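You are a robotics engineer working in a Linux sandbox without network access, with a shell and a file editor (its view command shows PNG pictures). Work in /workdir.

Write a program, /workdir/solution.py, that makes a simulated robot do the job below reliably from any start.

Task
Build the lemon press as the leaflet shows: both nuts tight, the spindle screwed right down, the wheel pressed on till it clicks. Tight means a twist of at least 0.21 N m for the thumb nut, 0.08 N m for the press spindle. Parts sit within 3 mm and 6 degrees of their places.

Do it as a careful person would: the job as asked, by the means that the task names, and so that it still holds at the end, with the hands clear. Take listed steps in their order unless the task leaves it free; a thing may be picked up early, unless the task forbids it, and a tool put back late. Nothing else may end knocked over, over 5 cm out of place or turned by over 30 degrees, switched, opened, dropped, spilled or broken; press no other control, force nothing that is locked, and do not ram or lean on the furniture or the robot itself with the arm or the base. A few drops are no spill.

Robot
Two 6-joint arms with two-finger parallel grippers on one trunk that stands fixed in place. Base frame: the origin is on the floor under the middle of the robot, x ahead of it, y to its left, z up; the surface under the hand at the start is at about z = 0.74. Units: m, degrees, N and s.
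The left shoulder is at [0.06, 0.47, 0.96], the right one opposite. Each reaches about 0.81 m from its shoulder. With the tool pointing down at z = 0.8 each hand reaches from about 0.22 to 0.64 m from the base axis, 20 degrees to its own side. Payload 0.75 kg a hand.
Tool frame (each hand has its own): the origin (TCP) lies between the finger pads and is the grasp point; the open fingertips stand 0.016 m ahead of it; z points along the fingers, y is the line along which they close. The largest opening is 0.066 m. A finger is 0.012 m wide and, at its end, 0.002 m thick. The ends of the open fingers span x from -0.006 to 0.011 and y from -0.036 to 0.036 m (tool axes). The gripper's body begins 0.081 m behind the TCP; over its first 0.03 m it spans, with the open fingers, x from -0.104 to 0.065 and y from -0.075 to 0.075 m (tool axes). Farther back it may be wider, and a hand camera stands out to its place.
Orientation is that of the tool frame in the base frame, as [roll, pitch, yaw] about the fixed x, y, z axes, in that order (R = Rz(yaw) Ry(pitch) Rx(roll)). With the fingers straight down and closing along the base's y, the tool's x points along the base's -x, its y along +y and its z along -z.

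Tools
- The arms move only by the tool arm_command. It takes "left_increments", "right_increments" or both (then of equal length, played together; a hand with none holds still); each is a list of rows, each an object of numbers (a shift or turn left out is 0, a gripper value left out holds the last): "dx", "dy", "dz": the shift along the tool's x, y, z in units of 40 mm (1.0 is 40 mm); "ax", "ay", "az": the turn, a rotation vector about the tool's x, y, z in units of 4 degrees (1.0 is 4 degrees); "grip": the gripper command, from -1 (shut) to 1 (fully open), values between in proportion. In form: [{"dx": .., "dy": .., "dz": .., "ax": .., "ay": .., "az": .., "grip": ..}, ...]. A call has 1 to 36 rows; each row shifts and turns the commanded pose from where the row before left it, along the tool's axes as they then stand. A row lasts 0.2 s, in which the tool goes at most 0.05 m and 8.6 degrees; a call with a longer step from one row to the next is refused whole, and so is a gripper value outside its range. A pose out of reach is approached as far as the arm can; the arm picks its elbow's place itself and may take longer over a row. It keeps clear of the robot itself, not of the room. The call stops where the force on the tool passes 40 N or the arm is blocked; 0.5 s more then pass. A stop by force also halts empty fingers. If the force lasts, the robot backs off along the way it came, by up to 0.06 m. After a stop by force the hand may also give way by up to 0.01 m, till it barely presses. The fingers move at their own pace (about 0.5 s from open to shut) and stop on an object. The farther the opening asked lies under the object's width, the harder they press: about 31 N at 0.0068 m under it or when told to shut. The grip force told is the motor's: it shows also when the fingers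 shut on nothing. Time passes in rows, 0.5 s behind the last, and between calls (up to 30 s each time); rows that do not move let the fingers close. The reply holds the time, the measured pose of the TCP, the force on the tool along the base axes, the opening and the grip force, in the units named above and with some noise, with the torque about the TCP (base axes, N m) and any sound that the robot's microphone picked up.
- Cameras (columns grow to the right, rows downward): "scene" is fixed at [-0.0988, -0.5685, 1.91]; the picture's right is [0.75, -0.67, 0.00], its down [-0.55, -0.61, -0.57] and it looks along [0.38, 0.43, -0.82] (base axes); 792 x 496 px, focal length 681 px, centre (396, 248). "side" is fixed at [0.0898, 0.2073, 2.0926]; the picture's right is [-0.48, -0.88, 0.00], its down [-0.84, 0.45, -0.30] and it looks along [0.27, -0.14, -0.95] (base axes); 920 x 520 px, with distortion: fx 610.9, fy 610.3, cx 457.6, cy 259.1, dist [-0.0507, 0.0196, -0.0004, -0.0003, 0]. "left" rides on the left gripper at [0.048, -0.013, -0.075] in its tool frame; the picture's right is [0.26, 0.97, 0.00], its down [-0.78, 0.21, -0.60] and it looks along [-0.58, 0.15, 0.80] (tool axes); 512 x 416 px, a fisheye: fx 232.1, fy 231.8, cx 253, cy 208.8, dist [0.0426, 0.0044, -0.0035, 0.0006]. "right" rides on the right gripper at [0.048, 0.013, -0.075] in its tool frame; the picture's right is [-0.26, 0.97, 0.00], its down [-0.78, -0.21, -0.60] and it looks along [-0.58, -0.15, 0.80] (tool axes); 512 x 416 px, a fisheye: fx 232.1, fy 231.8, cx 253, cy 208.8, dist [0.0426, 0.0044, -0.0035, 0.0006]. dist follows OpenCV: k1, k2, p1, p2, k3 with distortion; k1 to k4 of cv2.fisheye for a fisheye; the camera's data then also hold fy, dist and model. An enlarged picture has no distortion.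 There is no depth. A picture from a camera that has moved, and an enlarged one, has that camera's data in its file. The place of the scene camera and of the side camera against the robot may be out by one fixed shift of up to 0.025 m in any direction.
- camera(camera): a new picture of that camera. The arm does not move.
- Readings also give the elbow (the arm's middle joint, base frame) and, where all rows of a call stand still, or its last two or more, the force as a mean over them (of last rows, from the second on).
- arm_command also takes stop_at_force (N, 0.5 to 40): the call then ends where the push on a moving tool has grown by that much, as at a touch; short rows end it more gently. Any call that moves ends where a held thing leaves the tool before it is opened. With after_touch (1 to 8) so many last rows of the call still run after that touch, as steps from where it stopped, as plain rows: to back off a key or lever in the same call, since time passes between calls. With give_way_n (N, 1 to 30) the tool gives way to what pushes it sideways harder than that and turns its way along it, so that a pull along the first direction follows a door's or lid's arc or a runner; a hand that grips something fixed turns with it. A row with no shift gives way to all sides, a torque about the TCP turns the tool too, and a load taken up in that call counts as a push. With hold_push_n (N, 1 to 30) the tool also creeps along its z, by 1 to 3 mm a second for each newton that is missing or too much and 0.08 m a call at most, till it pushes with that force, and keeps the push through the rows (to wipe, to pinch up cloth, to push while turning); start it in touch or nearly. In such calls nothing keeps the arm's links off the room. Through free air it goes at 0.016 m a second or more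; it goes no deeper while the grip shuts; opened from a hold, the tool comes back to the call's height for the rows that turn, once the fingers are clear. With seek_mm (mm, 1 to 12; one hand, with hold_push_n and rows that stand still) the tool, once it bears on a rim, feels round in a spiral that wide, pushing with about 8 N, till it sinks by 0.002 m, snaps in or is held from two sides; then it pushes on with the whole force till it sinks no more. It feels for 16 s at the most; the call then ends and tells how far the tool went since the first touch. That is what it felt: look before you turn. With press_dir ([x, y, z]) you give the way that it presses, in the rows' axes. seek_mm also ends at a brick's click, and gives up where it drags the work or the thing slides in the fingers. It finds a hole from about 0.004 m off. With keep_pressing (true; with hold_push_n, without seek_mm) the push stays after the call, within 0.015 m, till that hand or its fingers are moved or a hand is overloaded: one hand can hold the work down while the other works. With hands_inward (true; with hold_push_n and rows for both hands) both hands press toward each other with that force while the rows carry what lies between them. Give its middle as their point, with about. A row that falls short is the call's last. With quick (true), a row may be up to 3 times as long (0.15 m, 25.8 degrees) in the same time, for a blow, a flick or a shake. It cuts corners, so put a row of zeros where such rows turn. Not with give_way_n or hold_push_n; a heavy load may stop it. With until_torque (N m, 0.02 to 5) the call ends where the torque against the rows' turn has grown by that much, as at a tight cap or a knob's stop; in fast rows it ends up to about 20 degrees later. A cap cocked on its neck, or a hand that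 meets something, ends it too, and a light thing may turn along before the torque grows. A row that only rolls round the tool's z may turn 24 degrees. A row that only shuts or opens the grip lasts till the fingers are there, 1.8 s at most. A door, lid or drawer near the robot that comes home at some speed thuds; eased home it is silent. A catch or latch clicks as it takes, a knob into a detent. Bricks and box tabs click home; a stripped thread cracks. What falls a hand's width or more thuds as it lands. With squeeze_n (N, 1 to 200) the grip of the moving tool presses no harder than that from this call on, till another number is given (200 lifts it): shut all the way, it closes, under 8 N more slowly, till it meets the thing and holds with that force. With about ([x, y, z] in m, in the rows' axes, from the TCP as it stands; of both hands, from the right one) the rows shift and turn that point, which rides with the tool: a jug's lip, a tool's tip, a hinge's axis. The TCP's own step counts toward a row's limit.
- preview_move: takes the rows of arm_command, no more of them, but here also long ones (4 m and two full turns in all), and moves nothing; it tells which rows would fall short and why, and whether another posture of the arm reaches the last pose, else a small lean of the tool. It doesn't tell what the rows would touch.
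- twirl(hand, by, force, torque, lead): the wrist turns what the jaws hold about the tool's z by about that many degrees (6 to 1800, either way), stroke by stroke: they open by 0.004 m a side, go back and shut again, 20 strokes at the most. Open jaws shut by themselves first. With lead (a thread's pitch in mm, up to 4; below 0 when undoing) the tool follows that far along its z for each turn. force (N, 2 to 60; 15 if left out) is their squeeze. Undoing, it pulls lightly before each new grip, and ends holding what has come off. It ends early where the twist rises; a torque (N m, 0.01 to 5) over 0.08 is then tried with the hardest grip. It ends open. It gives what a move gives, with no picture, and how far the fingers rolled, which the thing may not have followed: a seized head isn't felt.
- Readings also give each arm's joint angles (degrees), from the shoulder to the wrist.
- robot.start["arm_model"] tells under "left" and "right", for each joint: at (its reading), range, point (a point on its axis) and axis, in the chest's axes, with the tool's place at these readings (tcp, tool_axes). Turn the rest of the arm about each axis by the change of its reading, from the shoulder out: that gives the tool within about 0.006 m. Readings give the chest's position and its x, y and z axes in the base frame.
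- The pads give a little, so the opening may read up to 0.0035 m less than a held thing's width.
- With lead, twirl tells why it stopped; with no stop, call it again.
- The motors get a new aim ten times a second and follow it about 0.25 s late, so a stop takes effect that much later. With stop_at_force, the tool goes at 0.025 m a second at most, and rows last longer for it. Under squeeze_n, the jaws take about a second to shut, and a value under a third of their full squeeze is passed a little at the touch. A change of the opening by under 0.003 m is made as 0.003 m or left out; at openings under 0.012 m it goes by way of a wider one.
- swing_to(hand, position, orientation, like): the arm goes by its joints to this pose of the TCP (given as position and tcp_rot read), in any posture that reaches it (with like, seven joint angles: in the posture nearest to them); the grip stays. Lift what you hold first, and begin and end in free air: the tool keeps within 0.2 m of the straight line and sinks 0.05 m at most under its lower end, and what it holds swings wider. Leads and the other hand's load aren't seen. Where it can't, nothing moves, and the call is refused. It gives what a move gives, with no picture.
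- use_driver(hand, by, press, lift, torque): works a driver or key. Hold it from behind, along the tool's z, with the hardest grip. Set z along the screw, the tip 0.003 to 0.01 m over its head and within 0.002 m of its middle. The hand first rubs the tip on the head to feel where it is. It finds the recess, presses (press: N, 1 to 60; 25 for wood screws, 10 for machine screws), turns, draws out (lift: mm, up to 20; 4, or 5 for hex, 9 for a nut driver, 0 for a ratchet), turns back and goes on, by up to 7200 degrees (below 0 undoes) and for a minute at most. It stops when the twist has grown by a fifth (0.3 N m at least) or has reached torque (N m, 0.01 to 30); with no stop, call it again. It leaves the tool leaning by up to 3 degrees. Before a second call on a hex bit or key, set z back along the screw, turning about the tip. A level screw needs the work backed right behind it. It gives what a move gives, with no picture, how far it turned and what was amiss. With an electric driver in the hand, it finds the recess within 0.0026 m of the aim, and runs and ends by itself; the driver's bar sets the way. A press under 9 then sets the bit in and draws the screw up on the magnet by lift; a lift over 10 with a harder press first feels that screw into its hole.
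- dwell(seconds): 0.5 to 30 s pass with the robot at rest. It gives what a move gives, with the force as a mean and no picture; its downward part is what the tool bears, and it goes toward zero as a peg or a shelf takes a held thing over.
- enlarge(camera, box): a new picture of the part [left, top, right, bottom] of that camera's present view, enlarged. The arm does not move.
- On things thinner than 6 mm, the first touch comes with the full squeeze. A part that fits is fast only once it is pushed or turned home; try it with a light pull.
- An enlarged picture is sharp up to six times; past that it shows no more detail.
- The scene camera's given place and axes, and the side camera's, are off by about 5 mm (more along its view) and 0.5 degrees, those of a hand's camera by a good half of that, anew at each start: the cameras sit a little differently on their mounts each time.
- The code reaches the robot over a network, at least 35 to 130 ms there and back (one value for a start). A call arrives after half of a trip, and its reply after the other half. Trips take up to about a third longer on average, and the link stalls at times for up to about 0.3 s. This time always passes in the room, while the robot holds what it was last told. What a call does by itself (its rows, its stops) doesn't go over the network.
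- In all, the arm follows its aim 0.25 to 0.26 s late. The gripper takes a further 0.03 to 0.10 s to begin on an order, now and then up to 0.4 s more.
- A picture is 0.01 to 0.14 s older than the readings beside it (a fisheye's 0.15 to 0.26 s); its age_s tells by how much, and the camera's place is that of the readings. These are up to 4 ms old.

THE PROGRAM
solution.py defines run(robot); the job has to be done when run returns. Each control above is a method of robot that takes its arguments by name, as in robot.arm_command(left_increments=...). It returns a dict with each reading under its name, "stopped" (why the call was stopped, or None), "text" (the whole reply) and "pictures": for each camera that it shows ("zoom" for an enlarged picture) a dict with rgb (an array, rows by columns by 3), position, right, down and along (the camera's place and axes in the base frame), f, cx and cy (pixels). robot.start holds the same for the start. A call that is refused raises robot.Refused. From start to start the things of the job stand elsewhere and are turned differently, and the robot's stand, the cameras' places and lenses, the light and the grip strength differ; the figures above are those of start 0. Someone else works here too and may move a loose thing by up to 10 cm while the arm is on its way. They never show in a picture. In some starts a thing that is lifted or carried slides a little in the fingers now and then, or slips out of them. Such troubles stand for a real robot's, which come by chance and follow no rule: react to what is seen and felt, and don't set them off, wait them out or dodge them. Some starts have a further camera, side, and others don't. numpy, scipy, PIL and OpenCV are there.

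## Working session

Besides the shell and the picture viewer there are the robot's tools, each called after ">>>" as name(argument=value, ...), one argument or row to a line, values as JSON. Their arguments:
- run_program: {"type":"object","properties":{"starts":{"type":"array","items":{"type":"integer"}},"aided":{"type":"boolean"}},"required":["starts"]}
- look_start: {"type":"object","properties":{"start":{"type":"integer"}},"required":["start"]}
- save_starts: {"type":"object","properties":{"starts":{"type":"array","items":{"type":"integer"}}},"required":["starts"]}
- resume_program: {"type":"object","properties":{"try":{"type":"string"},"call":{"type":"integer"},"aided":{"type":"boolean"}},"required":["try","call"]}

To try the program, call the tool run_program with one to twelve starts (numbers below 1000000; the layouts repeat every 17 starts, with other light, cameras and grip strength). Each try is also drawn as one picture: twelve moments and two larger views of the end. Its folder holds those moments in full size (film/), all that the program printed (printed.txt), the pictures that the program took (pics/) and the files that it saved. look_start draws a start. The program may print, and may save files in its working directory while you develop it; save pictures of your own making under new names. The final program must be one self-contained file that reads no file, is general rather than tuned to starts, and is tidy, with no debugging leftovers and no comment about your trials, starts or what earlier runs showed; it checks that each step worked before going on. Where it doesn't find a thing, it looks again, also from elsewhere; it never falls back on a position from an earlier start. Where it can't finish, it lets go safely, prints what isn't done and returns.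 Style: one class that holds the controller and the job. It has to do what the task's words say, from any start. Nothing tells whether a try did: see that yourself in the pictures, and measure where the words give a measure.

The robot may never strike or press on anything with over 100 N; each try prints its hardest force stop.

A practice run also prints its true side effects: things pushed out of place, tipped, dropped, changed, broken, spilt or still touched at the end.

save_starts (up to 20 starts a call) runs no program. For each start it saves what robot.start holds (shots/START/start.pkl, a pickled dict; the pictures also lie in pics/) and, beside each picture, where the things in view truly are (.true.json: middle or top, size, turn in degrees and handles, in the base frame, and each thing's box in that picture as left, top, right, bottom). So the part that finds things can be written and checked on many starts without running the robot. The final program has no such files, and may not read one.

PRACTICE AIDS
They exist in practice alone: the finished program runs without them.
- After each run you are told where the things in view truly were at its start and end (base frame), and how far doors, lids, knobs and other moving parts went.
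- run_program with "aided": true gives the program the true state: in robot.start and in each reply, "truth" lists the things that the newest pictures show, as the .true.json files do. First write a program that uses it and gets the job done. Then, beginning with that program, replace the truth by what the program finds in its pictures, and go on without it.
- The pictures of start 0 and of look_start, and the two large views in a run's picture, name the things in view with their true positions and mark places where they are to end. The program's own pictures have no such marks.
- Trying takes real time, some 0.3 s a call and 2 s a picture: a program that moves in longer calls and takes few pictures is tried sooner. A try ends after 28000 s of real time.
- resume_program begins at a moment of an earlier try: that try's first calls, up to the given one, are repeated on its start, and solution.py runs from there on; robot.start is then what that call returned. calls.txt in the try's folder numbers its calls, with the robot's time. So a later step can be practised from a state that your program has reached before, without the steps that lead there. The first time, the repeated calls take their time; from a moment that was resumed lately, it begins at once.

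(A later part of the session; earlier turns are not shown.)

```bash
cd /workdir && cat src/25_grasps.py src/30_belief.py src/40_vision.py
```

```text
# ------------------------------------------------------------------------------------------------------ grasps

ALL_ROUND, LEANS, STEEP = range(0, 360, 15), range(-45, 46, 15), (-15, 0, 15)
DIAGONALS = [quarter + angle for quarter in range(0, 360, 90) for angle in (35, 45, 55)]
ON_TABLE = "carry", "twirl", "shift"


def pinches(point, azimuths, tilts, width, bite, gap=7.0, use="carry", cost=0.0, frame=UPRIGHT):
    """Grasps of a point in a thing's axes. The jaws close across the azimuth, the fingers lean about that line
    by the tilt, and their tips reach past the point by the bite. A thing to be twirled lies on the tool's axis."""
    back = shift(0 if use == "twirl" else -3, 0, bite - TIP_Z)
    return [Record(pose=frame @ shift(*point) @ turn("z", azimuth) @ turn("y", 180 - tilt) @ back,
                   width=width, opening=width + 2 * gap, use=use, cost=cost) for azimuth in azimuths for tilt in tilts]


def wall_pinches(point, azimuths, tilts, width, bite, cost=0.0):
    """Grasps of a wall that runs round a thing's z, at a point turned by each azimuth."""
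    return [grasp for azimuth in azimuths for grasp in
            pinches(place_points(turn("z", azimuth), np.array(point)), (azimuth, azimuth + 180), tilts, width, bite, cost=cost)]


GRASPS = {
    "base": [grasp for x in (-ROD_OFFSET, ROD_OFFSET) for grasp in pinches((x, 0, 58), ALL_ROUND, LEANS, 8, 11, 9)
             if grasp.pose[0, 2] * x < 1],
    "pan": (wall_pinches((0, 68.8, 12), (-90, 0, 90), LEANS, 2.5, 5)
            + [grasp for x in (-35, 35) for grasp in wall_pinches((x, 68.8, 12), (0, 90, 180, 270), LEANS, 2.5, 5, 1.0)]),
    "stave": [grasp for z in (8, STAVE_LENGTH - 8) for grasp in
              pinches((0, 0, z), (0, 180), ALL_ROUND, 9, 7) + pinches((0, 0, z), (90, 270), ALL_ROUND, 18, 2.5, use="shift")
              + pinches((0, 0, z), (0, 180), DIAGONALS, 9, 4, cost=0.5)
              + pinches((0, 0, z), (90, 270), DIAGONALS, 18, -1.2, use="shift", cost=0.5)],
    "hoop": wall_pinches((0, 43.3, HOOP_HEIGHT - 1.5), ALL_ROUND, STEEP, 12, 5.5),
    "ram": (pinches((0, 0, RAM_HEIGHT - 12), ALL_ROUND, STEEP, 28, 7, 6)
            + pinches((0, 0, RAM_HEIGHT - 12), ALL_ROUND, range(30, 331, 15), 28, 7, 6, use="shift")),
    "tube": [grasp for z in (12, TUBE_LENGTH - 12) for grasp in
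             pinches((0, 0, z), ALL_ROUND, ALL_ROUND, 18, 7) + pinches((0, 0, z), ALL_ROUND, DIAGONALS, 18, 4, cost=0.5)],
    "beam": pinches((0, 0, 12), (0, 180), LEANS, 30, 6),
    "nut": (pinches((0, 0, 6), ALL_ROUND, [0], 30, 2.3, use="twirl")
            + pinches((0, 0, 7.5), ALL_ROUND, (*LEANS, -50, 50), 30, 1.5, use="shift")
            + pinches((0, 0, 4.2), ALL_ROUND, (130, 150, 180, 210, 230), 30, 1.0, use="shift")),
    "spindle": (pinches((0, 0, 7), ALL_ROUND, [0], 28, 4.5, use="twirl")
                + pinches((0, 0, -22), ALL_ROUND, (-80, -90, -105), 12, 5.5, 6, use="offer")
                + pinches((0, 0, 7), ALL_ROUND, ALL_ROUND, 28, 4, 5, use="shift")
                + pinches((0, 0, 7), np.arange(0, 360, 7.5), np.arange(-135, -44, 7.5), 28, 1.5, 5, use="shift", cost=0.5)
                + pinches((0, 7, 0), (0, 180), ALL_ROUND, 14, -7.2, 5, use="shift", cost=0.5, frame=turn("x", 90))),
    "wheel": pinches((0, 0, 19), ALL_ROUND, STEEP, 24, 5.5) + pinches((0, 0, 19), ALL_ROUND, (-45, -30, 30, 45), 24, 5.5, use="shift"),
}

# The poses, in a thing's own axes, in which it looks and serves the same.
SPINS = [turn("z", angle) for angle in ALL_ROUND]
HALF_TURNS = [turn("z", 0), turn("z", 180)]
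ALIKE = {"pan": [UPRIGHT], "hoop": SPINS, "ram": SPINS, "beam": HALF_TURNS, "nut": SPINS, "spindle": SPINS, "wheel": SPINS,
         "stave": HALF_TURNS + [pose @ shift(z=STAVE_LENGTH) @ turn("y", 180) for pose in HALF_TURNS],
         "tube": SPINS + [pose @ shift(z=TUBE_LENGTH) @ turn("y", 180) for pose in SPINS]}

# ---------------------------------------------------------------------------------------------- the controller

CAMERA_MOUNT = {"left": pose_of([48.2, -12.8, -74.7, -31.15, -24.0, 72.45]),
                "right": pose_of([48.2, 12.8, -74.7, -25.7, -33.35, 100.8])}
OFFSET_SPREAD = np.array([1.8, 0.8, 0.8, 4.0, 2.5, 2.5])
PLAY = np.array([0.06, 0.08, 0.08, 0.1, 0.12, 0.12])
JOINT_SCATTER = np.array([0.06, 0.14, 0.15, 0.06, 0.09, 0.08])
STIFFNESS = np.array([4.0, 4.5, 4.4, 0.9, 3.0, 0.18])
FLAT = np.array([1, 1, 0, 0, 0, 1])
SLIPS = [0.5, 0.1, 0.5, 0.6, 0.8, 0.4], [1.5, 0.3, 1.5, 1.8, 2.4, 1.2], [4, 0.3, 8, 1.5, 4, 1], [3, 0.5, 3, 4, 12, 3]
SEAT_DOUBTS = [0.7, 0.7, 2, 1.5, 1.5, 1], [3, 3, 6, 5, 5, 5]
BOTH = ("left", "right")
AWAY = shift(z=-5000)
PLATFORM = np.array([(x, y, z) for y in range(-620, 621, 10) for x, z in ((185, 800), (185, 820), (185, 840), (160, 840), (130, 840))], float)
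STAND_OFF, RISE, HOVER, RELEASE, STROKE = 40.0, 20.0, 22.0, 5.0, 290.0
LIGHT_GRIP, HARD_GRIP = 13, 200
PECKS = [(0, 0), (0, 0), (1.2, 0), (-0.6, 1), (-0.6, -1), (-2, 0), (1, 1.7), (1, -1.7)]
# Rounds of places (x, y, z, tilt, twist) from which the right hand looks at its half of the table; the left mirrors them.
STATIONS = [[(375, -370, 1000, 0, 0), (455, -420, 945, -12, 0), (455, -335, 945, 0, -60), (385, -225, 950, -15, -30),
             (450, -220, 945, 24, 0), (345, -90, 980, 0, 0), (480, -80, 945, 15, 90)],
            [(400, -500, 950, 10, 0), (470, -300, 950, 28, 0), (420, -280, 940, 0, 30), (310, -400, 960, -4, 0),
             (385, -170, 940, -15, 0), (455, -115, 940, 0, -60)]]


class PressBuilder:
    class Trouble(Exception):
        """A step did not work out."""

    def __init__(self, robot):
        self.robot = robot
        self.covariance = np.zeros((0, 0))
        self.bodies = []
        self.clutter = PLATFORM
        self.shapes = {"base": base_shape(), "pan": pan_shape(), "rack": rack_shape(), "stave": stave_shape(),
                       "hoop": hoop_shape(), "ram": ram_shape(), "stand": stand_shape(), "tube": tube_shape(),
                       "beam": beam_shape(), "nut": nut_shape(), "spindle": spindle_shape(), "wheel": wheel_shape()}
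        self.arms = {side: self.add_arm(side) for side in BOTH}
        (self.base, self.rack, self.pan, self.stand, self.beam, self.wheel, self.hoop, self.ram, self.spindle, *self.nuts) = (
            self.add_body(kind, None, AWAY, np.zeros(6)) for kind in "base rack pan stand beam wheel hoop ram spindle nut nut".split())
        self.staves = [self.add_body("stave", self.rack, slot, [0.6, 0.6, 0.2, 0.3, 0.3, 2]) for slot in RACK_SLOTS]
        self.tubes = [self.add_body("tube", self.stand, slot, [0.6, 0.6, 0.4, 0.3, 0.3, 0]) for slot in STAND_SLOTS]
        self.lost = None
        self.note(robot.start)

    # ------------------------------------------------------------------------------------------------- belief

    def add_states(self, spread):
        first, count = len(self.covariance), len(spread)
        self.covariance = np.pad(self.covariance, (0, count))
        self.covariance[first:, first:] = np.diag(np.square(spread))
        return slice(first, first + count)

    def add_body(self, kind, parent, pose, spread, shape=None):
        """Adds a thing whose pose is given against its parent: another body, an arm, or None for the room."""
        body = Record(kind=kind, shape=shape or self.shapes.get(kind), parent=parent, pose=pose, rise=RISE, last_seen=None,
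                      places=[(parent, pose)] if kind in ("stave", "tube") else [], states=self.add_states(spread))
        self.bodies.append(body)
        return body

    def add_arm(self, side):
        """An arm's foot and camera sit a little off, and its joints differ from their readings by offsets and play."""
        arm = Record(kind="arm", side=side, errors=np.zeros(12), joints=np.zeros(6), opening=WIDEST, held=None,
                     grasp=None, view=None, parked=False,
                     aim=None, aim_known=False, heading=np.zeros(6), trim=np.zeros((2, 6)), table_colour=None,
                     states=self.add_states(np.r_[OFFSET_SPREAD, PLAY]))
        arm.parent = self.add_body("foot", None, shift(*SHOULDER[side]), [4, 4, 3, 0.4, 0.4, 0])
        arm.camera = self.add_body("camera", arm, CAMERA_MOUNT[side], [2.5, 2.5, 2.5, 0.6, 0.6, 0.6])
        arm.palm = self.add_body("palm", arm, np.eye(4), np.zeros(6), palm_shape(-1 if side == "left" else 1))
        arm.fingers = [self.add_body("finger", arm, np.eye(4), np.zeros(6), finger_shape(sign)) for sign in (-1, 1)]
        return arm

    @staticmethod
    def misplacement(arm):
        """The motion that takes an arm from where it is meant to stand to where it stands."""
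        return arm.parent.pose @ shift(*-SHOULDER[arm.side])

    def pose_for(self, arm, joints):
        """Where the tool truly is when the joints read so."""
        return self.misplacement(arm) @ tool_pose(arm.side, joints + arm.errors[:6] + arm.errors[6:])

    def joints_for(self, arm, pose):
        """What the joints read when the tool truly is there; None if it is out of reach."""
        joints = solve_joints(arm.side, invert(self.misplacement(arm)) @ pose)
        return None if joints is None else joints - arm.errors[:6] - arm.errors[6:]

    def where(self, body):
        """The believed pose in the base frame; for an arm that of its tool."""
        if body is None:
            return np.eye(4)
        return self.pose_for(body, body.joints) if body.kind == "arm" else self.where(body.parent) @ body.pose

    def is_missing(self, body):
        return self.where(body)[2, 3] < 0

    def sensitivity(self, body):
        """The body's twist in the base frame for a unit of each state."""
        matrix = np.zeros((6, len(self.covariance)))
        while body is not None:
            if body.kind == "arm":
                twists = joint_twists(body.side, body.joints + body.errors[:6])
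                matrix[:, body.states] = np.tile(adjoint(self.misplacement(body)) @ twists, 2)
            else:
                matrix[:, body.states] = adjoint(self.where(body))
            body = body.parent
        return matrix

    def relative_sensitivity(self, body, other):
        """The same for the body's motion against another, in the body's own axes."""
        return adjoint(invert(self.where(body))) @ (self.sensitivity(body) - self.sensitivity(other))

    def correct(self, change):
        for arm in self.arms.values():
            arm.errors = arm.errors + change[arm.states]
        for body in self.bodies:
            if change[body.states].any():
                body.pose = body.pose @ pose_of(change[body.states])

    def put(self, body, parent, pose, spread, kept=np.zeros(6)):
        """Gives a body a new parent and pose. Kept and spread, both in the parent's axes, tell which of its
        former errors stay with it and how large the new ones are."""
        axes = np.kron(np.eye(2), pose[:3, :3])
        former = self.relative_sensitivity(body, parent)
        change = np.eye(len(self.covariance))
        change[body.states] = axes.T @ np.diag(kept) @ axes @ former
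        self.covariance = change @ self.covariance @ change.T
        body.parent, body.pose = parent, pose
        self.loosen(body, spread)

    def loosen(self, body, spread):
        """Adds doubt about a body's pose, in its parent's axes; a load turns about the fingertips."""
        pivot = shift(3, 0, 8) if body.parent is not None and body.parent.kind == "arm" else shift(*body.pose[:3, 3])
        axes = adjoint(invert(body.pose) @ pivot)
        axes[5] *= body.kind not in ROUND
        self.covariance[body.states, body.states] += axes @ np.diag(np.square(spread)) @ axes.T

    def note(self, reply):
        """Takes over the readings of a reply."""
        self.latest = Record(stances=[], heard=str(reply.get("heard", "")))
        for side, arm in self.arms.items():
            pose = shift(*np.multiply(reply[side + "_position"], 1000))
            pose[:3, :3] = Rotation.from_euler("xyz", reply[side + "_tcp_rot"], degrees=True).as_matrix()
            joints = solve_joints(side, pose)
            if joints is None:
                joints = np.delete(reply[side + "_joint angles"], 2)
            if arm.aim is None or reply.get("stopped"):
                arm.aim, arm.aim_known = joints, False
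            arm.opening, arm.grip_force = reply[side + "_grip_width"] * 1000, reply[side + "_grip_force"]
            self.latest.stances.append((joints, arm.opening))
        self.revisit(self.latest)
        return reply

    def set_joints(self, arm, joints):
        """What is known of the joints' play fades as they move."""
        kept = np.full(6, np.exp(-np.abs(joints - arm.joints).max() / 15))
        play = np.arange(6, 12) + arm.states.start
        arm.joints = joints
        arm.errors[6:] *= kept
        self.covariance[play] *= kept[:, None]
        self.covariance[:, play] *= kept
        self.covariance[play, play] += (1 - kept ** 2) * PLAY ** 2

    # ------------------------------------------------------------------------------------------------- vision

    def make_view(self, picture, camera):
        image = cv2.GaussianBlur(picture["rgb"].astype(np.float32), (0, 0), 0.7)
        return Record(picture=picture, camera=camera, image=image, slopes={}, colours={}, stances=self.latest.stances)

    def revisit(self, moment):
        """Poses the arms, in the belief, as they stood at a view or a reply."""
        for arm, (joints, opening) in zip(self.arms.values(), moment.stances):
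            self.set_joints(arm, joints)
            for sign, finger in zip((-1, 1), arm.fingers):
                finger.pose = shift(y=sign * opening / 2)

    @staticmethod
    def project(picture, points):
        """Pixels for points given in the camera's axes."""
        flat = points[..., :2]
        if picture.get("model") == "fisheye":
            angle = np.arctan2(length(flat), points[..., 2])
            flat = unit(flat) * (angle * np.polyval([*picture["dist"][::-1], 1], angle ** 2))[..., None]
        else:
            flat = flat / np.maximum(points[..., 2:], 1e-6)
        return flat * [picture["f"], picture.get("fy", picture["f"])] + [picture["cx"], picture["cy"]]

    @staticmethod
    def in_frame(picture, pixels):
        height, width = picture["rgb"].shape[:2]
        inside = np.all((pixels > 4) & (pixels < [width - 5, height - 5]), axis=-1)
        if picture.get("model") == "fisheye":
            inside &= length(pixels - [picture["cx"], picture["cy"]]) < 0.49 * width
        return inside

    @staticmethod
    def blocked(planes, points, eye, margin):
        """Which points cannot be seen from the eye, for solids that are grown by the margin."""
        normals, size = planes[..., :3].reshape(-1, 3).T, (len(points), *planes.shape[:2])
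        room = (margin - planes[..., 3].ravel() - points @ normals).reshape(size)
        rate = ((eye - points) @ normals).reshape(size)
        cross = room / np.where(rate == 0, 1e-9, rate)
        return np.any(np.where(rate < 0, cross, 0).max(axis=2) < np.where(rate >= 0, cross, 1).min(axis=2), axis=1)

    def screens(self, camera, body):
        """The shapes that may stand between a camera and a body, as (shape, pose, margin)."""
        eye, middle = self.where(camera)[:3, 3], place_points(self.where(body), body.shape.middle)
        found = []
        for other in self.bodies:
            if other.shape is None or other is body or (other.kind == "palm" and other.parent is camera.parent):
                continue
            pose = self.where(other)
            centre = place_points(pose, other.shape.middle)
            share = np.clip((centre - eye) @ (middle - eye) / length(middle - eye) ** 2, 0, 1)
            if length(eye + share * (middle - eye) - centre) < other.shape.radius + share * body.shape.radius:
                found.append((other.shape, pose, 1.0 if other.kind in ("finger", "palm") else -0.3))
        return found

    def visible(self, view, shape, pose, points, screens):
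        """Which points of a shape show in the view, with the shape at a pose in the camera's axes."""
        seen = self.in_frame(view.picture, self.project(view.picture, place_points(pose, points)))
        camera = self.where(view.camera)
        for other, other_pose, margin in [(shape, camera @ pose, -0.35)] + screens:
            to_other = invert(other_pose) @ camera
            seen[seen] = ~self.blocked(other.planes, place_points(to_other @ pose, points[seen]), to_other[:3, 3], margin)
        return seen

    def edges(self, view, shape, pose, screens):
        """The points and tangents of the shape's edges and outlines that show in the view."""
        eye = invert(pose)[:3, 3]
        across = np.cross(shape.tangents, eye - shape.points)
        sine = np.clip(shape.radii / (length(across)[:, None] + 1e-9), -1, 1)
        points = shape.points + shape.radii * (np.sqrt(1 - sine ** 2) * unit(across) + sine * np.cross(unit(across), shape.tangents))
        keep = length(np.cross(unit(points - eye), shape.tangents)) > 0.15
        keep[keep] = self.visible(view, shape, pose, points[keep], screens)
        return points[keep], shape.tangents[keep]

    def pixel_flow(self, view, pose, points):
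        """The points' pixels, and how these move for a unit of each twist of the shape."""
        pixels = self.project(view.picture, place_points(pose, points))
        moved = [self.project(view.picture, place_points(pose @ pose_of(step), points)) for step in 0.01 * np.eye(6)]
        return pixels, (np.stack(moved, axis=2) - pixels[..., None]) / 0.01

    def pixel_normals(self, view, pose, points, tangents):
        along = unit(self.project(view.picture, place_points(pose, points + 0.02 * tangents))
                     - self.project(view.picture, place_points(pose, points)))
        return along[:, ::-1] * [-1, 1]

    @staticmethod
    def slopes(view, blur):
        """The strength of the picture's edges across eight directions, less what all directions share, in hundredths."""
        if blur not in view.slopes:
            image = np.log(cv2.GaussianBlur(view.image, (0, 0), 0.6 * blur) + 25)
            across, down = cv2.Sobel(image, -1, 1, 0) / 8, cv2.Sobel(image, -1, 0, 1) / 8
            maps = np.stack([length(across * float(np.cos(a)) + down * float(np.sin(a))) for a in np.arange(8) * np.pi / 8])
            maps = maps / (maps.max(axis=0) + 0.06 / blur)
            view.slopes[blur] = np.rint(100 * (maps - maps.mean(axis=0))).astype(np.int8)
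        return view.slopes[blur]

    def search_edges(self, view, pose, points, tangents, root):
        """Searches the likely poses (pose + root @ offset) on ever finer grids for the best overlap of edges."""
        pick = np.linspace(0, len(points) - 1, min(len(points), 160)).astype(int)
        points, tangents = points[pick], tangents[pick]
        height, width = view.image.shape[:2]
        offset, reach = np.zeros(6), None
        while True:
            here = pose @ pose_of(root @ offset)
            pixels, flow = self.pixel_flow(view, here, points)
            normals = self.pixel_normals(view, here, points, tangents)
            if reach is None:
                _, spread, axes = np.linalg.svd((flow @ root).reshape(-1, 6) / np.sqrt(len(points)), full_matrices=False)
                reach = 3 * spread
            if reach.max() < 4:
                return offset
            step = next(s for s in (2, 3, 4, 6, 8, 12, 16, 24, 32, 64) if np.prod(2 * (reach // s) + 1) < 30000 or s == 64)
            ticks = [np.arange(-(r // step), r // step + 1) * step / max(s, 1e-9) for r, s in zip(reach, spread)]
            trials = np.stack(np.meshgrid(*ticks), axis=-1).reshape(-1, 6) @ axes
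            direction = np.round(np.arctan2(normals[:, 1], normals[:, 0]) * 8 / np.pi).astype(int) % 8
            scores = []
            for batch in np.array_split(trials, len(trials) // 1000 + 1):
                moved = (batch @ (flow @ root).reshape(-1, 6).T + pixels.ravel() + 0.5).astype(np.int32)
                rows, columns = moved[:, 1::2].clip(0, height - 1), moved[:, ::2].clip(0, width - 1)
                scores.append(self.slopes(view, step)[direction, rows, columns].mean(axis=1))
            offset = offset + trials[np.argmax(np.concatenate(scores) - 0.4 * np.sum((offset + trials) ** 2, axis=1))]
            reach = np.minimum(reach, 1.5 * step if step > 2 else 0)

    @staticmethod
    def match_edges(view, pixels, normals, spread):
        """For each point, the distance along its normal to the likeliest edge, and that edge's strength."""
        reach = int(2 * spread) + 2
        ticks = np.arange(-reach - 1, reach + 2)
        profile = 0
        for aside in (-1.5, 0, 1.5):
            at = (pixels + aside * normals[:, ::-1] * [1, -1])[:, None] + ticks[:, None] * normals[:, None]
            profile += cv2.remap(view.image, at.astype(np.float32), None, cv2.INTER_LINEAR, borderMode=cv2.BORDER_REPLICATE)
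        slope = length((profile[:, 2:] - profile[:, :-2]) / (profile.mean(axis=1, keepdims=True) + 75)) / 2
        before, here, after = slope[:, :-2], slope[:, 1:-1], slope[:, 2:]
        score = ((here >= before) & (here > after)) * np.minimum(here, 0.2) * np.exp(-0.5 * (ticks[2:-2] / spread) ** 2)
        rows, best = np.arange(len(pixels)), score.argmax(axis=1)
        before, here, after = before[rows, best], here[rows, best], after[rows, best]
        fraction = np.clip(0.5 * (before - after) / np.minimum(before - 2 * here + after, -1e-9), -0.5, 0.5)
        return ticks[2:-2][best] + fraction, np.clip((here - 0.012) / 0.04, 0, 1) * (score[rows, best] > 0)

    def fit(self, view, body):
        """Fits a body's edges to a view, within what the belief allows; None if too little of it shows."""
        start = invert(self.where(view.camera)) @ self.where(body)
        screens = self.screens(view.camera, body)
        points, tangents = self.edges(view, body.shape, start, screens)
        if len(points) < 15:
            return None
        matrix = self.relative_sensitivity(body, view.camera)
        matrix[5] *= body.kind not in ROUND
        floor = np.square(np.r_[[0.12] * 3, [0.15 / body.shape.radius / RADIAN] * 3])
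        root = np.linalg.cholesky(matrix @ self.covariance @ matrix.T + np.diag(floor))
        offset = self.search_edges(view, start, points, tangents, root)
        for spread in (3.0, 2.0, 1.5, 1.2):
            pose = start @ pose_of(root @ offset)
            if spread > 1.8:
                points, tangents = self.edges(view, body.shape, pose, screens)
                if len(points) < 15:
                    return None
            pixels, flow = self.pixel_flow(view, pose, points)
            normals = self.pixel_normals(view, pose, points, tangents)
            distance, strength = self.match_edges(view, pixels, normals, spread)
            flow = np.einsum("ni,nij->nj", normals, flow)
            noise = np.hypot(0.35, 0.25 * length(flow[:, :3]))
            flow, step = flow @ root, np.zeros(6)
            for tolerance in np.geomspace(spread, 0.5 * spread, 4):
                miss = (distance - flow @ step) / np.maximum(tolerance, 1.5 * noise)
                weight = strength / (1 + miss ** 2) ** 2 / noise ** 2 * min(0.4, 60 / len(points))
                information = flow.T @ (flow * weight[:, None]) + np.eye(6)
                step = np.linalg.solve(information, flow.T @ (weight * distance) - offset)
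            offset = offset + step
        agreeing = (np.abs(distance - flow @ step) < 2 * noise) & (strength > 0.1)
        lit = self.colour_map(view, "dark")[tuple(np.int32(pixels[:, ::-1] + 0.5).clip(0, np.subtract(view.image.shape[:2], 1)).T)] < 0.5
        return Record(pose=start @ pose_of(root @ offset), offset=offset, information=information,
                      gain=np.linalg.solve(root, matrix @ self.covariance).T,
                      share=agreeing.sum() / max(np.sum(agreeing | lit), 0.6 * len(points)))

    def observe(self, view, body):
        """Updates the belief from a body's edges in a view. Gives the share of them that it saw, or 0 for too few."""
        for _ in range(3):
            fit = self.fit(view, body)
            if fit is None or fit.share < 0.4 or length(fit.offset) > 7:
                return 0.0
            before = self.where(view.camera), self.where(body)
            self.correct(fit.gain @ fit.offset)
            if np.abs(twist_between(invert(before[0]) @ before[1], fit.pose)).max() < 4:
                break
        self.covariance -= fit.gain @ (np.eye(6) - np.linalg.inv(fit.information)) @ fit.gain.T
        return fit.share
```

```bash
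cd /workdir && cat src/45_find.py src/47_tumbled.py
```

```text
    # ------------------------------------------------------------------------------------------------ finding

    @staticmethod
    def colour_map(view, colour):
        """How likely each pixel has a colour. Dark pixels, those of the robot, tell nothing."""
        if not view.colours:
            image = np.log(view.image + 8)
            features = np.dstack([image[..., 0] - image[..., 1], image[..., 2] - image[..., 1], image[..., 1]])
            arm = view.camera.parent
            lit = features[image[..., 1] > 4]
            if arm.table_colour is None:
                blueness = lit[:, 1] - np.abs(lit[:, 0] + 0.15)
                arm.table_colour = np.median(lit[blueness > np.percentile(blueness, 85)], axis=0)
            alike = lit[length((lit - arm.table_colour) / [0.06, 0.06, 0.8]) < 1]
            if len(alike) > 8000:
                arm.table_colour = np.median(alike, axis=0)
            features -= arm.table_colour
            match = {name: sum(np.exp(-0.5 * np.sum(np.square((features - mean) / spread), axis=2))
                               for mean, spread in np.float32(looks)) for name, looks in COLOURS.items()}
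            shares = {name: value / (value + 0.06 + (name != "table") * match["table"]) for name, value in match.items()}
            shares["dark"] = np.clip((arm.table_colour[2] - 1.0 - image.max(axis=2)) / 0.25, 0, 1)
            view.colours = {name: np.uint8(255 * share + 0.5) for name, share in shares.items()}
        return view.colours[colour] / np.float32(255)

    def members(self, body):
        """The body and all that it carries."""
        return [body] + [member for other in self.bodies if other.parent is body for member in self.members(other)]

    def skin_of(self, body, pose):
        """Points, normals and colours of the skin of a body and all that it carries, with the body at a pose."""
        move = pose @ invert(self.where(body))
        parts = [(member.shape, move @ self.where(member)) for member in self.members(body)]
        return (np.vstack([place_points(at, shape.skin) for shape, at in parts]),
                np.vstack([shape.normals @ at[:3, :3].T for shape, at in parts]),
                np.concatenate([shape.colours for shape, _ in parts]))

    def template(self, body, resting):
        """Some points of a resting body and of the table around it, as (point, colour, weight)."""
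        points, normals, colours = self.skin_of(body, resting)
        picks = np.flatnonzero(normals[:, 2] > -0.3)
        picks = picks[spread_out(points[picks] * [1, 1, 0.5], 70)]
        plan = np.zeros((160, 160), np.uint8)
        plan[tuple(np.round(points[:, :2].T / 2).astype(int) + 80)] = 1
        distance = cv2.distanceTransform(1 - cv2.morphologyEx(plan, cv2.MORPH_CLOSE, np.ones((3, 3))), cv2.DIST_L2, 5)
        halo = at_height(2.0 * (np.argwhere(np.abs(distance - 3.2) < 0.5) - 80), 0)
        halo = halo[spread_out(halo, 50)]
        return ([(points[k], colours[k], 1 / len(picks)) for k in picks]
                + [(point, "table", 1 / len(halo)) for point in halo])

    def colour_fit(self, view, colour, palette=(), covered=0):
        """How well a colour fits each pixel that no other thing covers, and what a pixel counts that cannot be seen.
        As a thing hides parts of itself, the other colours of its palette fit nearly as well."""
        dark, unseen = self.colour_map(view, "dark"), 0.55 if colour == "table" else 0.25
        fits = np.max([self.colour_map(view, colour)] + [0.8 * self.colour_map(view, other) for other in palette
                                                         if "table" not in (colour, other)], axis=0)
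        return np.maximum(fits * (1 - covered) * (1 - dark), unseen * np.maximum(dark, covered)), unseen

    def layer(self, view, grid, fits, unseen):
        """The fit of a colour at each point of a grid in the room."""
        pixels = self.project(view.picture, place_points(invert(self.where(view.camera)), grid)).astype(np.float32)
        return cv2.remap(fits, pixels, None, cv2.INTER_LINEAR, borderValue=unseen)

    def candidates(self, view, body, resting, period):
        """The poses of a resting body at which its colours fit a view best, as (score, pose, view)."""
        self.revisit(view)
        camera, cell, found = self.where(view.camera), 3.0, []
        height = camera[2, 3] - TABLE
        centre = camera[:2, 3] + 0.6 * height * camera[:2, 2]
        size, pad = 2 * int((60 + 0.7 * height) / cell) + 1, int((length(body.shape.corners).max() + 25) / cell)
        ticks = (np.arange(size + 2 * pad) - size // 2 - pad) * cell
        grid = np.stack(np.meshgrid(centre[0] + ticks, centre[1] + ticks, [TABLE], indexing="ij"), axis=-1)[:, :, 0]
        table = cv2.morphologyEx(np.uint8(self.layer(view, grid, *self.colour_fit(view, "table")) > 0.6), cv2.MORPH_OPEN, np.ones((5, 5)))
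        if table.any():
            cv2.fillConvexPoly(table, cv2.convexHull(cv2.findNonZero(table)), 1)
        on_top = cv2.distanceTransform(table, cv2.DIST_L2, 3)[pad:-pad, pad:-pad] * cell > 0.5 * body.shape.half[:2].min()
        covered = self.silhouette(view, [other for other in self.bodies if other.kind in RESTINGS and self.root_of(other) is not body])
        points, colours, weights = zip(*self.template(body, resting))
        keys = [(colour, 5 * round(point[2] / 5)) for point, colour in zip(points, colours)]
        fits = {colour: self.colour_fit(view, colour, set(colours), covered) for colour in set(colours)}
        layers = {(colour, z): self.layer(view, grid + z * UP, *fits[colour]) for colour, z in set(keys)}
        for yaw in np.linspace(0, period, 4 * int(period * RADIAN * body.shape.radius / 28) or 1, endpoint=False):
            within, around = np.zeros((2, size, size), np.float32)
            cells = np.round(turned(np.array(points)[:, :2], yaw) / cell).astype(int) + pad
            for (i, j), key, weight in zip(cells, keys, weights):
                total = around if key[0] == "table" else within
                total += weight * layers[key][i:i + size, j:j + size]
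            score = np.sqrt(within * around)
            for i, j in np.argwhere(on_top & (score > 0.52) & (score == cv2.dilate(score, np.ones((9, 9))))):
                found.append((score[i, j], on_table(*grid[i + pad, j + pad, :2], yaw) @ resting, view))
        return found

    def silhouette(self, view, bodies):
        """The pixels of a view that these bodies cover."""
        covered, to_camera = np.zeros(view.image.shape[:2], np.uint8), invert(self.where(view.camera))
        for body in bodies:
            pose = to_camera @ self.where(body)
            for corners in (place_points(pose, corners) for corners, _ in body.shape.solids if length(pose[:3, 3]) < 1000):
                if unit(corners)[:, 2].min() > -0.2:
                    cv2.fillConvexPoly(covered, cv2.convexHull(np.int32(self.project(view.picture, corners) + 0.5)), 1)
        return covered

    def resemblance(self, view, bodies):
        """How much of a body shows in a view, how far that has its colours, and how far its outline ends them.
        Colours that cannot be made out count as a poor match."""
        to_camera = invert(self.where(view.camera))
        colours = {name: self.colour_map(view, name) for name in {"dark", "table"}.union(*(body.shape.colours for body in bodies))}
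        outline = self.silhouette(view, bodies)
        shown, matching = [], []
        for member in bodies:
            shape, pose = member.shape, to_camera @ self.where(member)
            facing = np.sum(unit(invert(pose)[:3, 3] - shape.skin) * shape.normals, axis=1) > 0.25
            picks = np.flatnonzero(facing)[::max(1, facing.sum() // 150)]
            own = [screen for screen in self.screens(view.camera, member) if screen[2] < 0]
            pixels = self.project(view.picture, place_points(pose, shape.skin[picks]))
            column, row = np.int32(pixels + 0.5).clip(0, np.subtract(outline.shape[::-1], 1)).T
            lit = self.in_frame(view.picture, pixels) & (colours["dark"][row, column] < 0.5)
            seen = lit & self.visible(view, shape, pose, shape.skin[picks], own)
            shown += list(lit)
            matching += [(colours[name][r, c], 0.4 if name == "steel" else 1.0)
                         for name, r, c in zip(shape.colours[picks][seen], row[seen], column[seen])]
        distance = cv2.distanceTransform(1 - outline, cv2.DIST_L2, 3)
        halo = (distance > 2) & (distance < 5) & (colours["dark"] < 0.5)
        if len(matching) < 10 or halo.sum() < 10:
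            return 0.0, 0.27, 0.0
        fits, weights = np.transpose(matching)
        return np.mean(shown), np.average(fits, weights=weights), colours["table"][halo].mean()

    def remember(self):
        """A function that takes the belief back to what it is now."""
        covariance, errors = self.covariance.copy(), [(arm.joints, arm.errors.copy()) for arm in self.arms.values()]
        places = [(body.parent, body.pose) for body in self.bodies]

        def recall():
            self.covariance = covariance.copy()
            for arm, (joints, values) in zip(self.arms.values(), errors):
                arm.joints, arm.errors = joints, values.copy()
            for body, place in zip(self.bodies, places):
                body.parent, body.pose = place
        return recall

    def evidence(self, view, body):
        """Updates the belief from a view that may show the body. Positive if it does, negative if it should and does not."""
        self.revisit(view)
        distance = length(self.where(body)[:3, 3] - self.where(view.camera)[:3, 3])
        if distance > 450 + body.shape.radius:
            return 0.0
        shown, *at_first = self.resemblance(view, self.members(body))
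        if shown < 0.5:
            return 0.0
        recall = self.remember()
        share = self.observe(view, body)
        shown, matching, outline = self.resemblance(view, self.members(body))
        score = min(share + matching + outline - 1.9, 4 * (matching - 0.5))
        if score <= 0 or not share:
            recall()
            score = np.clip(sum(at_first) - 1.55, -0.3, 0)
        return score * shown ** 2 * 350 / max(distance, 200)

    def guesses(self, body, views, resting, period):
        """The likeliest distinct poses of a body that rests in one way, as (score, pose, view)."""
        others = cKDTree(self.obstacles(body, *self.arms.values())[len(self.clutter):])
        ranked = sorted((guess for view in views for guess in self.candidates(view, body, resting, period)), key=lambda guess: -guess[0])
        recall, found = self.remember(), []
        for score, pose, view in ranked:
            if len(found) == 40 or score < ranked[0][0] - 0.22:
                break
            moves = [length(place_points(pose - other[1], body.shape.corners)) for other in found]
            if (all(move.max() > 12 + 0.3 * body.shape.radius for move in moves) and sum(move.min() < 25 for move in moves) < 3
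                    and np.mean(others.query(place_points(pose, body.shape.skin[::9]))[0] < 8) < 0.25):
                self.revisit(view)
                body.parent, body.pose = None, pose
                found.append((2 * score + sum(self.resemblance(view, self.members(body))[1:]), pose, view))
        recall()
        return sorted(found, key=lambda guess: -guess[0])[:10]

    def find(self, body, views, restings):
        """Searches views for a body that rests on the table. Tells how clearly it was found, if so; the belief then holds it."""
        guesses = [guess for resting in restings for guess in self.guesses(body, views, *resting)]
        recall = best = self.remember()
        best_score = 0.15
        for _, pose, first in guesses:
            self.revisit(first)
            self.put(body, first.camera, invert(self.where(first.camera)) @ pose, np.zeros(6))
            self.put(body, None, pose, FLAT * [6, 6, 0, 0, 0, 220 / body.shape.radius], kept=FLAT)
            score = self.evidence(first, body)
            if score > -0.15:
                score += sum(self.evidence(view, body) for view in views if view is not first)
            if score > best_score:
                best, best_score = self.remember(), score
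            recall()
        best()
        if best is not recall and body is self.pan:
            self.find_spout(views)
        self.revisit(self.latest)
        return best_score * (best is not recall)

    def find_spout(self, views):
        """The pan looks much the same from all four sides; its spout tells which way it stands."""
        spout, scores = self.pan.shape.skin[self.pan.shape.skin[:, 1] < -75], np.zeros(4)
        quarters = [self.pan.pose @ turn("z", angle) for angle in range(0, 360, 90)]
        for view in views:
            self.revisit(view)
            grid = np.array([place_points(pose, spout) for pose in quarters])
            scores += self.layer(view, grid, *self.colour_fit(view, "cream")).mean(axis=1)
        self.put(self.pan, None, quarters[scores.argmax()], FLAT * 0.5, kept=FLAT)


    # ----------------------------------------------------------------------------------- finding what has fallen

    def novelty(self, view, body):
        """Maps for each of a body's colours how far a pixel speaks for it (1) or against it (-1).
        A colour tells little where a known thing, the clutter or a wide surface explains it as well."""
        def odds(colour):
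            return self.colour_map(view, colour) / (1.02 - self.colour_map(view, colour))

        self.revisit(view)
        known, covered, cluttered = np.zeros((3, *view.image.shape[:2]), np.float32)
        for other in self.bodies:
            if other.kind in RESTINGS and other is not body:
                outline = cv2.dilate(self.silhouette(view, [other]), np.ones((5, 5)))
                known = np.max([known] + [outline * odds(colour) for colour in set(other.shape.colours)], axis=0)
                covered = np.maximum(covered, outline)
        pixels = self.project(view.picture, place_points(invert(self.where(view.camera)), self.clutter))
        cluttered[tuple(np.int32(pixels[self.in_frame(view.picture, pixels)]).T[::-1])] = 0.7
        cluttered, maps = cv2.morphologyEx(cluttered, cv2.MORPH_CLOSE, np.ones((25, 25))), {}
        for colour in set(body.shape.colours):
            wide = cv2.morphologyEx(cv2.blur(odds(colour), (9, 9)), cv2.MORPH_OPEN, np.ones((int(7 * body.shape.half.min()),) * 2))
            chance = odds(colour) / (odds(colour) + np.max([known, cluttered * odds(colour), 2 * wide], axis=0) + 1)
            vote = np.maximum(2 * chance - 1, 0.4 * covered - 1) * (1 - self.colour_map(view, "dark"))
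            maps[colour] = cv2.GaussianBlur(vote, (0, 0), 1.2)
        return Record(picture=view.picture, camera=Record(kind="camera", parent=None, pose=self.where(view.camera)), maps=maps)

    def hot_spots(self, body, novelties, count):
        """The points on or over the table at which the views agree most that the body's colours are new."""
        grid = np.stack(np.meshgrid(np.arange(self.front, 800, 5), np.arange(-700, self.left_edge, 5), indexing="ij"), axis=-1)
        heights, layers = np.arange(5, 100, 12), []
        for height in heights:
            points = np.dstack([grid, np.full(grid.shape[:2], TABLE + height)])
            votes = sum(self.layer(seen, points, np.max(list(seen.maps.values()), axis=0), 0)
                        * (length(points - seen.camera.pose[:3, 3]) < 450) for seen in novelties)
            layers.append(cv2.GaussianBlur(np.float32(np.maximum(0, votes) ** 2), (0, 0), body.shape.radius / 20) * (1 - height / 200))
        heat = np.max(layers, axis=0) * (cKDTree(self.clutter[:, :2]).query(grid)[0] > 18)
        for _ in range(count):
            peak = np.unravel_index(heat.argmax(), heat.shape)
            heat[length(grid - grid[peak]) < body.shape.radius + 10] = 0
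            yield np.r_[grid[peak], TABLE + heights[np.argmax(layers, axis=0)[peak]]]

    def likeness(self, body, novelties):
        """A function that tells how well the body, with its middle at each of some points and turned by each of some
        rotations, explains the new colours. It rather lies low, and not under the table."""
        shape = body.shape
        picks = spread_out(shape.skin, 90)
        points, normals, colours = shape.skin[picks] - shape.middle, shape.normals[picks], shape.colours[picks]

        def scores(middles, rotations):
            places, total = points @ rotations.transpose(0, 2, 1) + middles[:, None], 0
            for seen in novelties:
                toward = seen.camera.pose[:3, 3] - middles
                facing = np.maximum(0, np.einsum("nij,ni->nj", rotations, unit(toward)) @ normals.T) * (length(toward[0]) < 450)
                for colour, votes in seen.maps.items():
                    total += np.sum(self.layer(seen, places[:, colours == colour], votes, 0) * facing[:, colours == colour], axis=1)
            height = places[..., 2].min(axis=1) - TABLE
            return 4 * total / len(picks) + np.minimum(0.05 * height, -0.002 * height)
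        return scores

    @staticmethod
    def evolve(body, likeness, spot, resting):
        """Keeps the best of ever closer random trials near a spot and near one way to rest.
        Gives the best score, its pose, and the same pose levelled down onto the table."""
        def rotations(trials):
            tilts, spins = Rotation.from_rotvec(trials[:, 3:] * [1, 1, 0]), Rotation.from_rotvec(trials[:, 3:] * UP)
            return (tilts * spins).as_matrix() @ resting[:3, :3]

        scatter, radius = np.random.default_rng(0).normal, body.shape.radius
        trials = np.r_[spot, 0, 0, 0] + scatter(0, [0.4 * radius, 0.4 * radius, 8, 0.25, 0.25, 9], (1200, 6))
        for step in np.geomspace(0.25, 0.02, 13):
            scores = likeness(trials[:, :3], rotations(trials)) - 0.4 * length(trials[:, 3:5]) ** 2
            trials = trials[np.argsort(-scores)[:20]]
            trials = np.vstack([trials, trials.repeat(10, axis=0) + scatter(0, step * np.repeat([0.7 * radius, 1], 3), (200, 6))])
        pose = shift(*trials[0, :3])
        pose[:3, :3] = rotations(trials)[0]
        level = on_table(*trials[0, :2], trials[0, 5] / RADIAN) @ shift(*-place_points(resting, body.shape.middle)[:2]) @ resting
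        return scores.max(), pose @ shift(*-body.shape.middle), level

    def edge_support(self, body, views, pose, spread):
        """Fits a body to the views from about a pose, and tells how well its edges then show."""
        recall = self.remember()
        for scale in (1, 0.5):
            recall()
            self.put(body, None, pose, scale * np.array(spread))
            support = 0
            for view in views:
                self.revisit(view)
                if length(self.where(view.camera)[:3, 3] - place_points(pose, body.shape.middle)) < 450:
                    support += max(self.observe(view, body) - 0.5, -0.15) * self.resemblance(view, [body])[0]
            pose = body.pose
        return support

    def find_anyhow(self, body, views, restings):
        """Searches views for a body that rests on the table or, failing that, lies on or leans against other things."""
        recall, score = self.remember(), self.find(body, views, restings)
        if score > 0.9 or len(self.members(body)) > 1:
            return score > 0
        best, best_total, middle = self.remember(), 0, body.shape.middle
        trials = [(body.pose, FLAT * 2, 0.2)] if score else []
        recall()
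        novelties = [self.novelty(view, body) for view in views]
        likeness, clutter = self.likeness(body, novelties), cKDTree(self.clutter[:, :2])
        props = cKDTree(self.obstacles(body, *self.arms.values())[len(self.clutter):])
        guesses = [self.evolve(body, likeness, spot, resting) for spot in self.hot_spots(body, novelties, 4) for resting, _ in restings]
        guesses = [guess for guess in guesses if guess[0] > 0.3 and clutter.query(place_points(guess[1], middle)[:2])[0] > 18]
        for _, pose, level in sorted(guesses, key=lambda guess: -guess[0])[:4]:
            trials.append((level, FLAT * 4, 0.2))
            if props.query(place_points(pose, body.shape.skin))[0].min() < 8:
                trials += [(pose, [4, 4, 6, 6, 6, 6], 0), (pose, [1.5, 1.5, 1, 2, 2, 2], 0)]
        for pose, spread, bonus in trials:
            edges = self.edge_support(body, views, pose, spread)
            colours = likeness(place_points(body.pose, middle)[None], body.pose[None, :3, :3])[0]
            if edges > 0.1 and colours > 0.25 and edges + colours + bonus > best_total:
                best, best_total = self.remember(), edges + colours + bonus
            recall()
        best()
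        if best_total and body is self.pan:
            self.find_spout(views)
        self.revisit(self.latest)
        return score + best_total > 0
```

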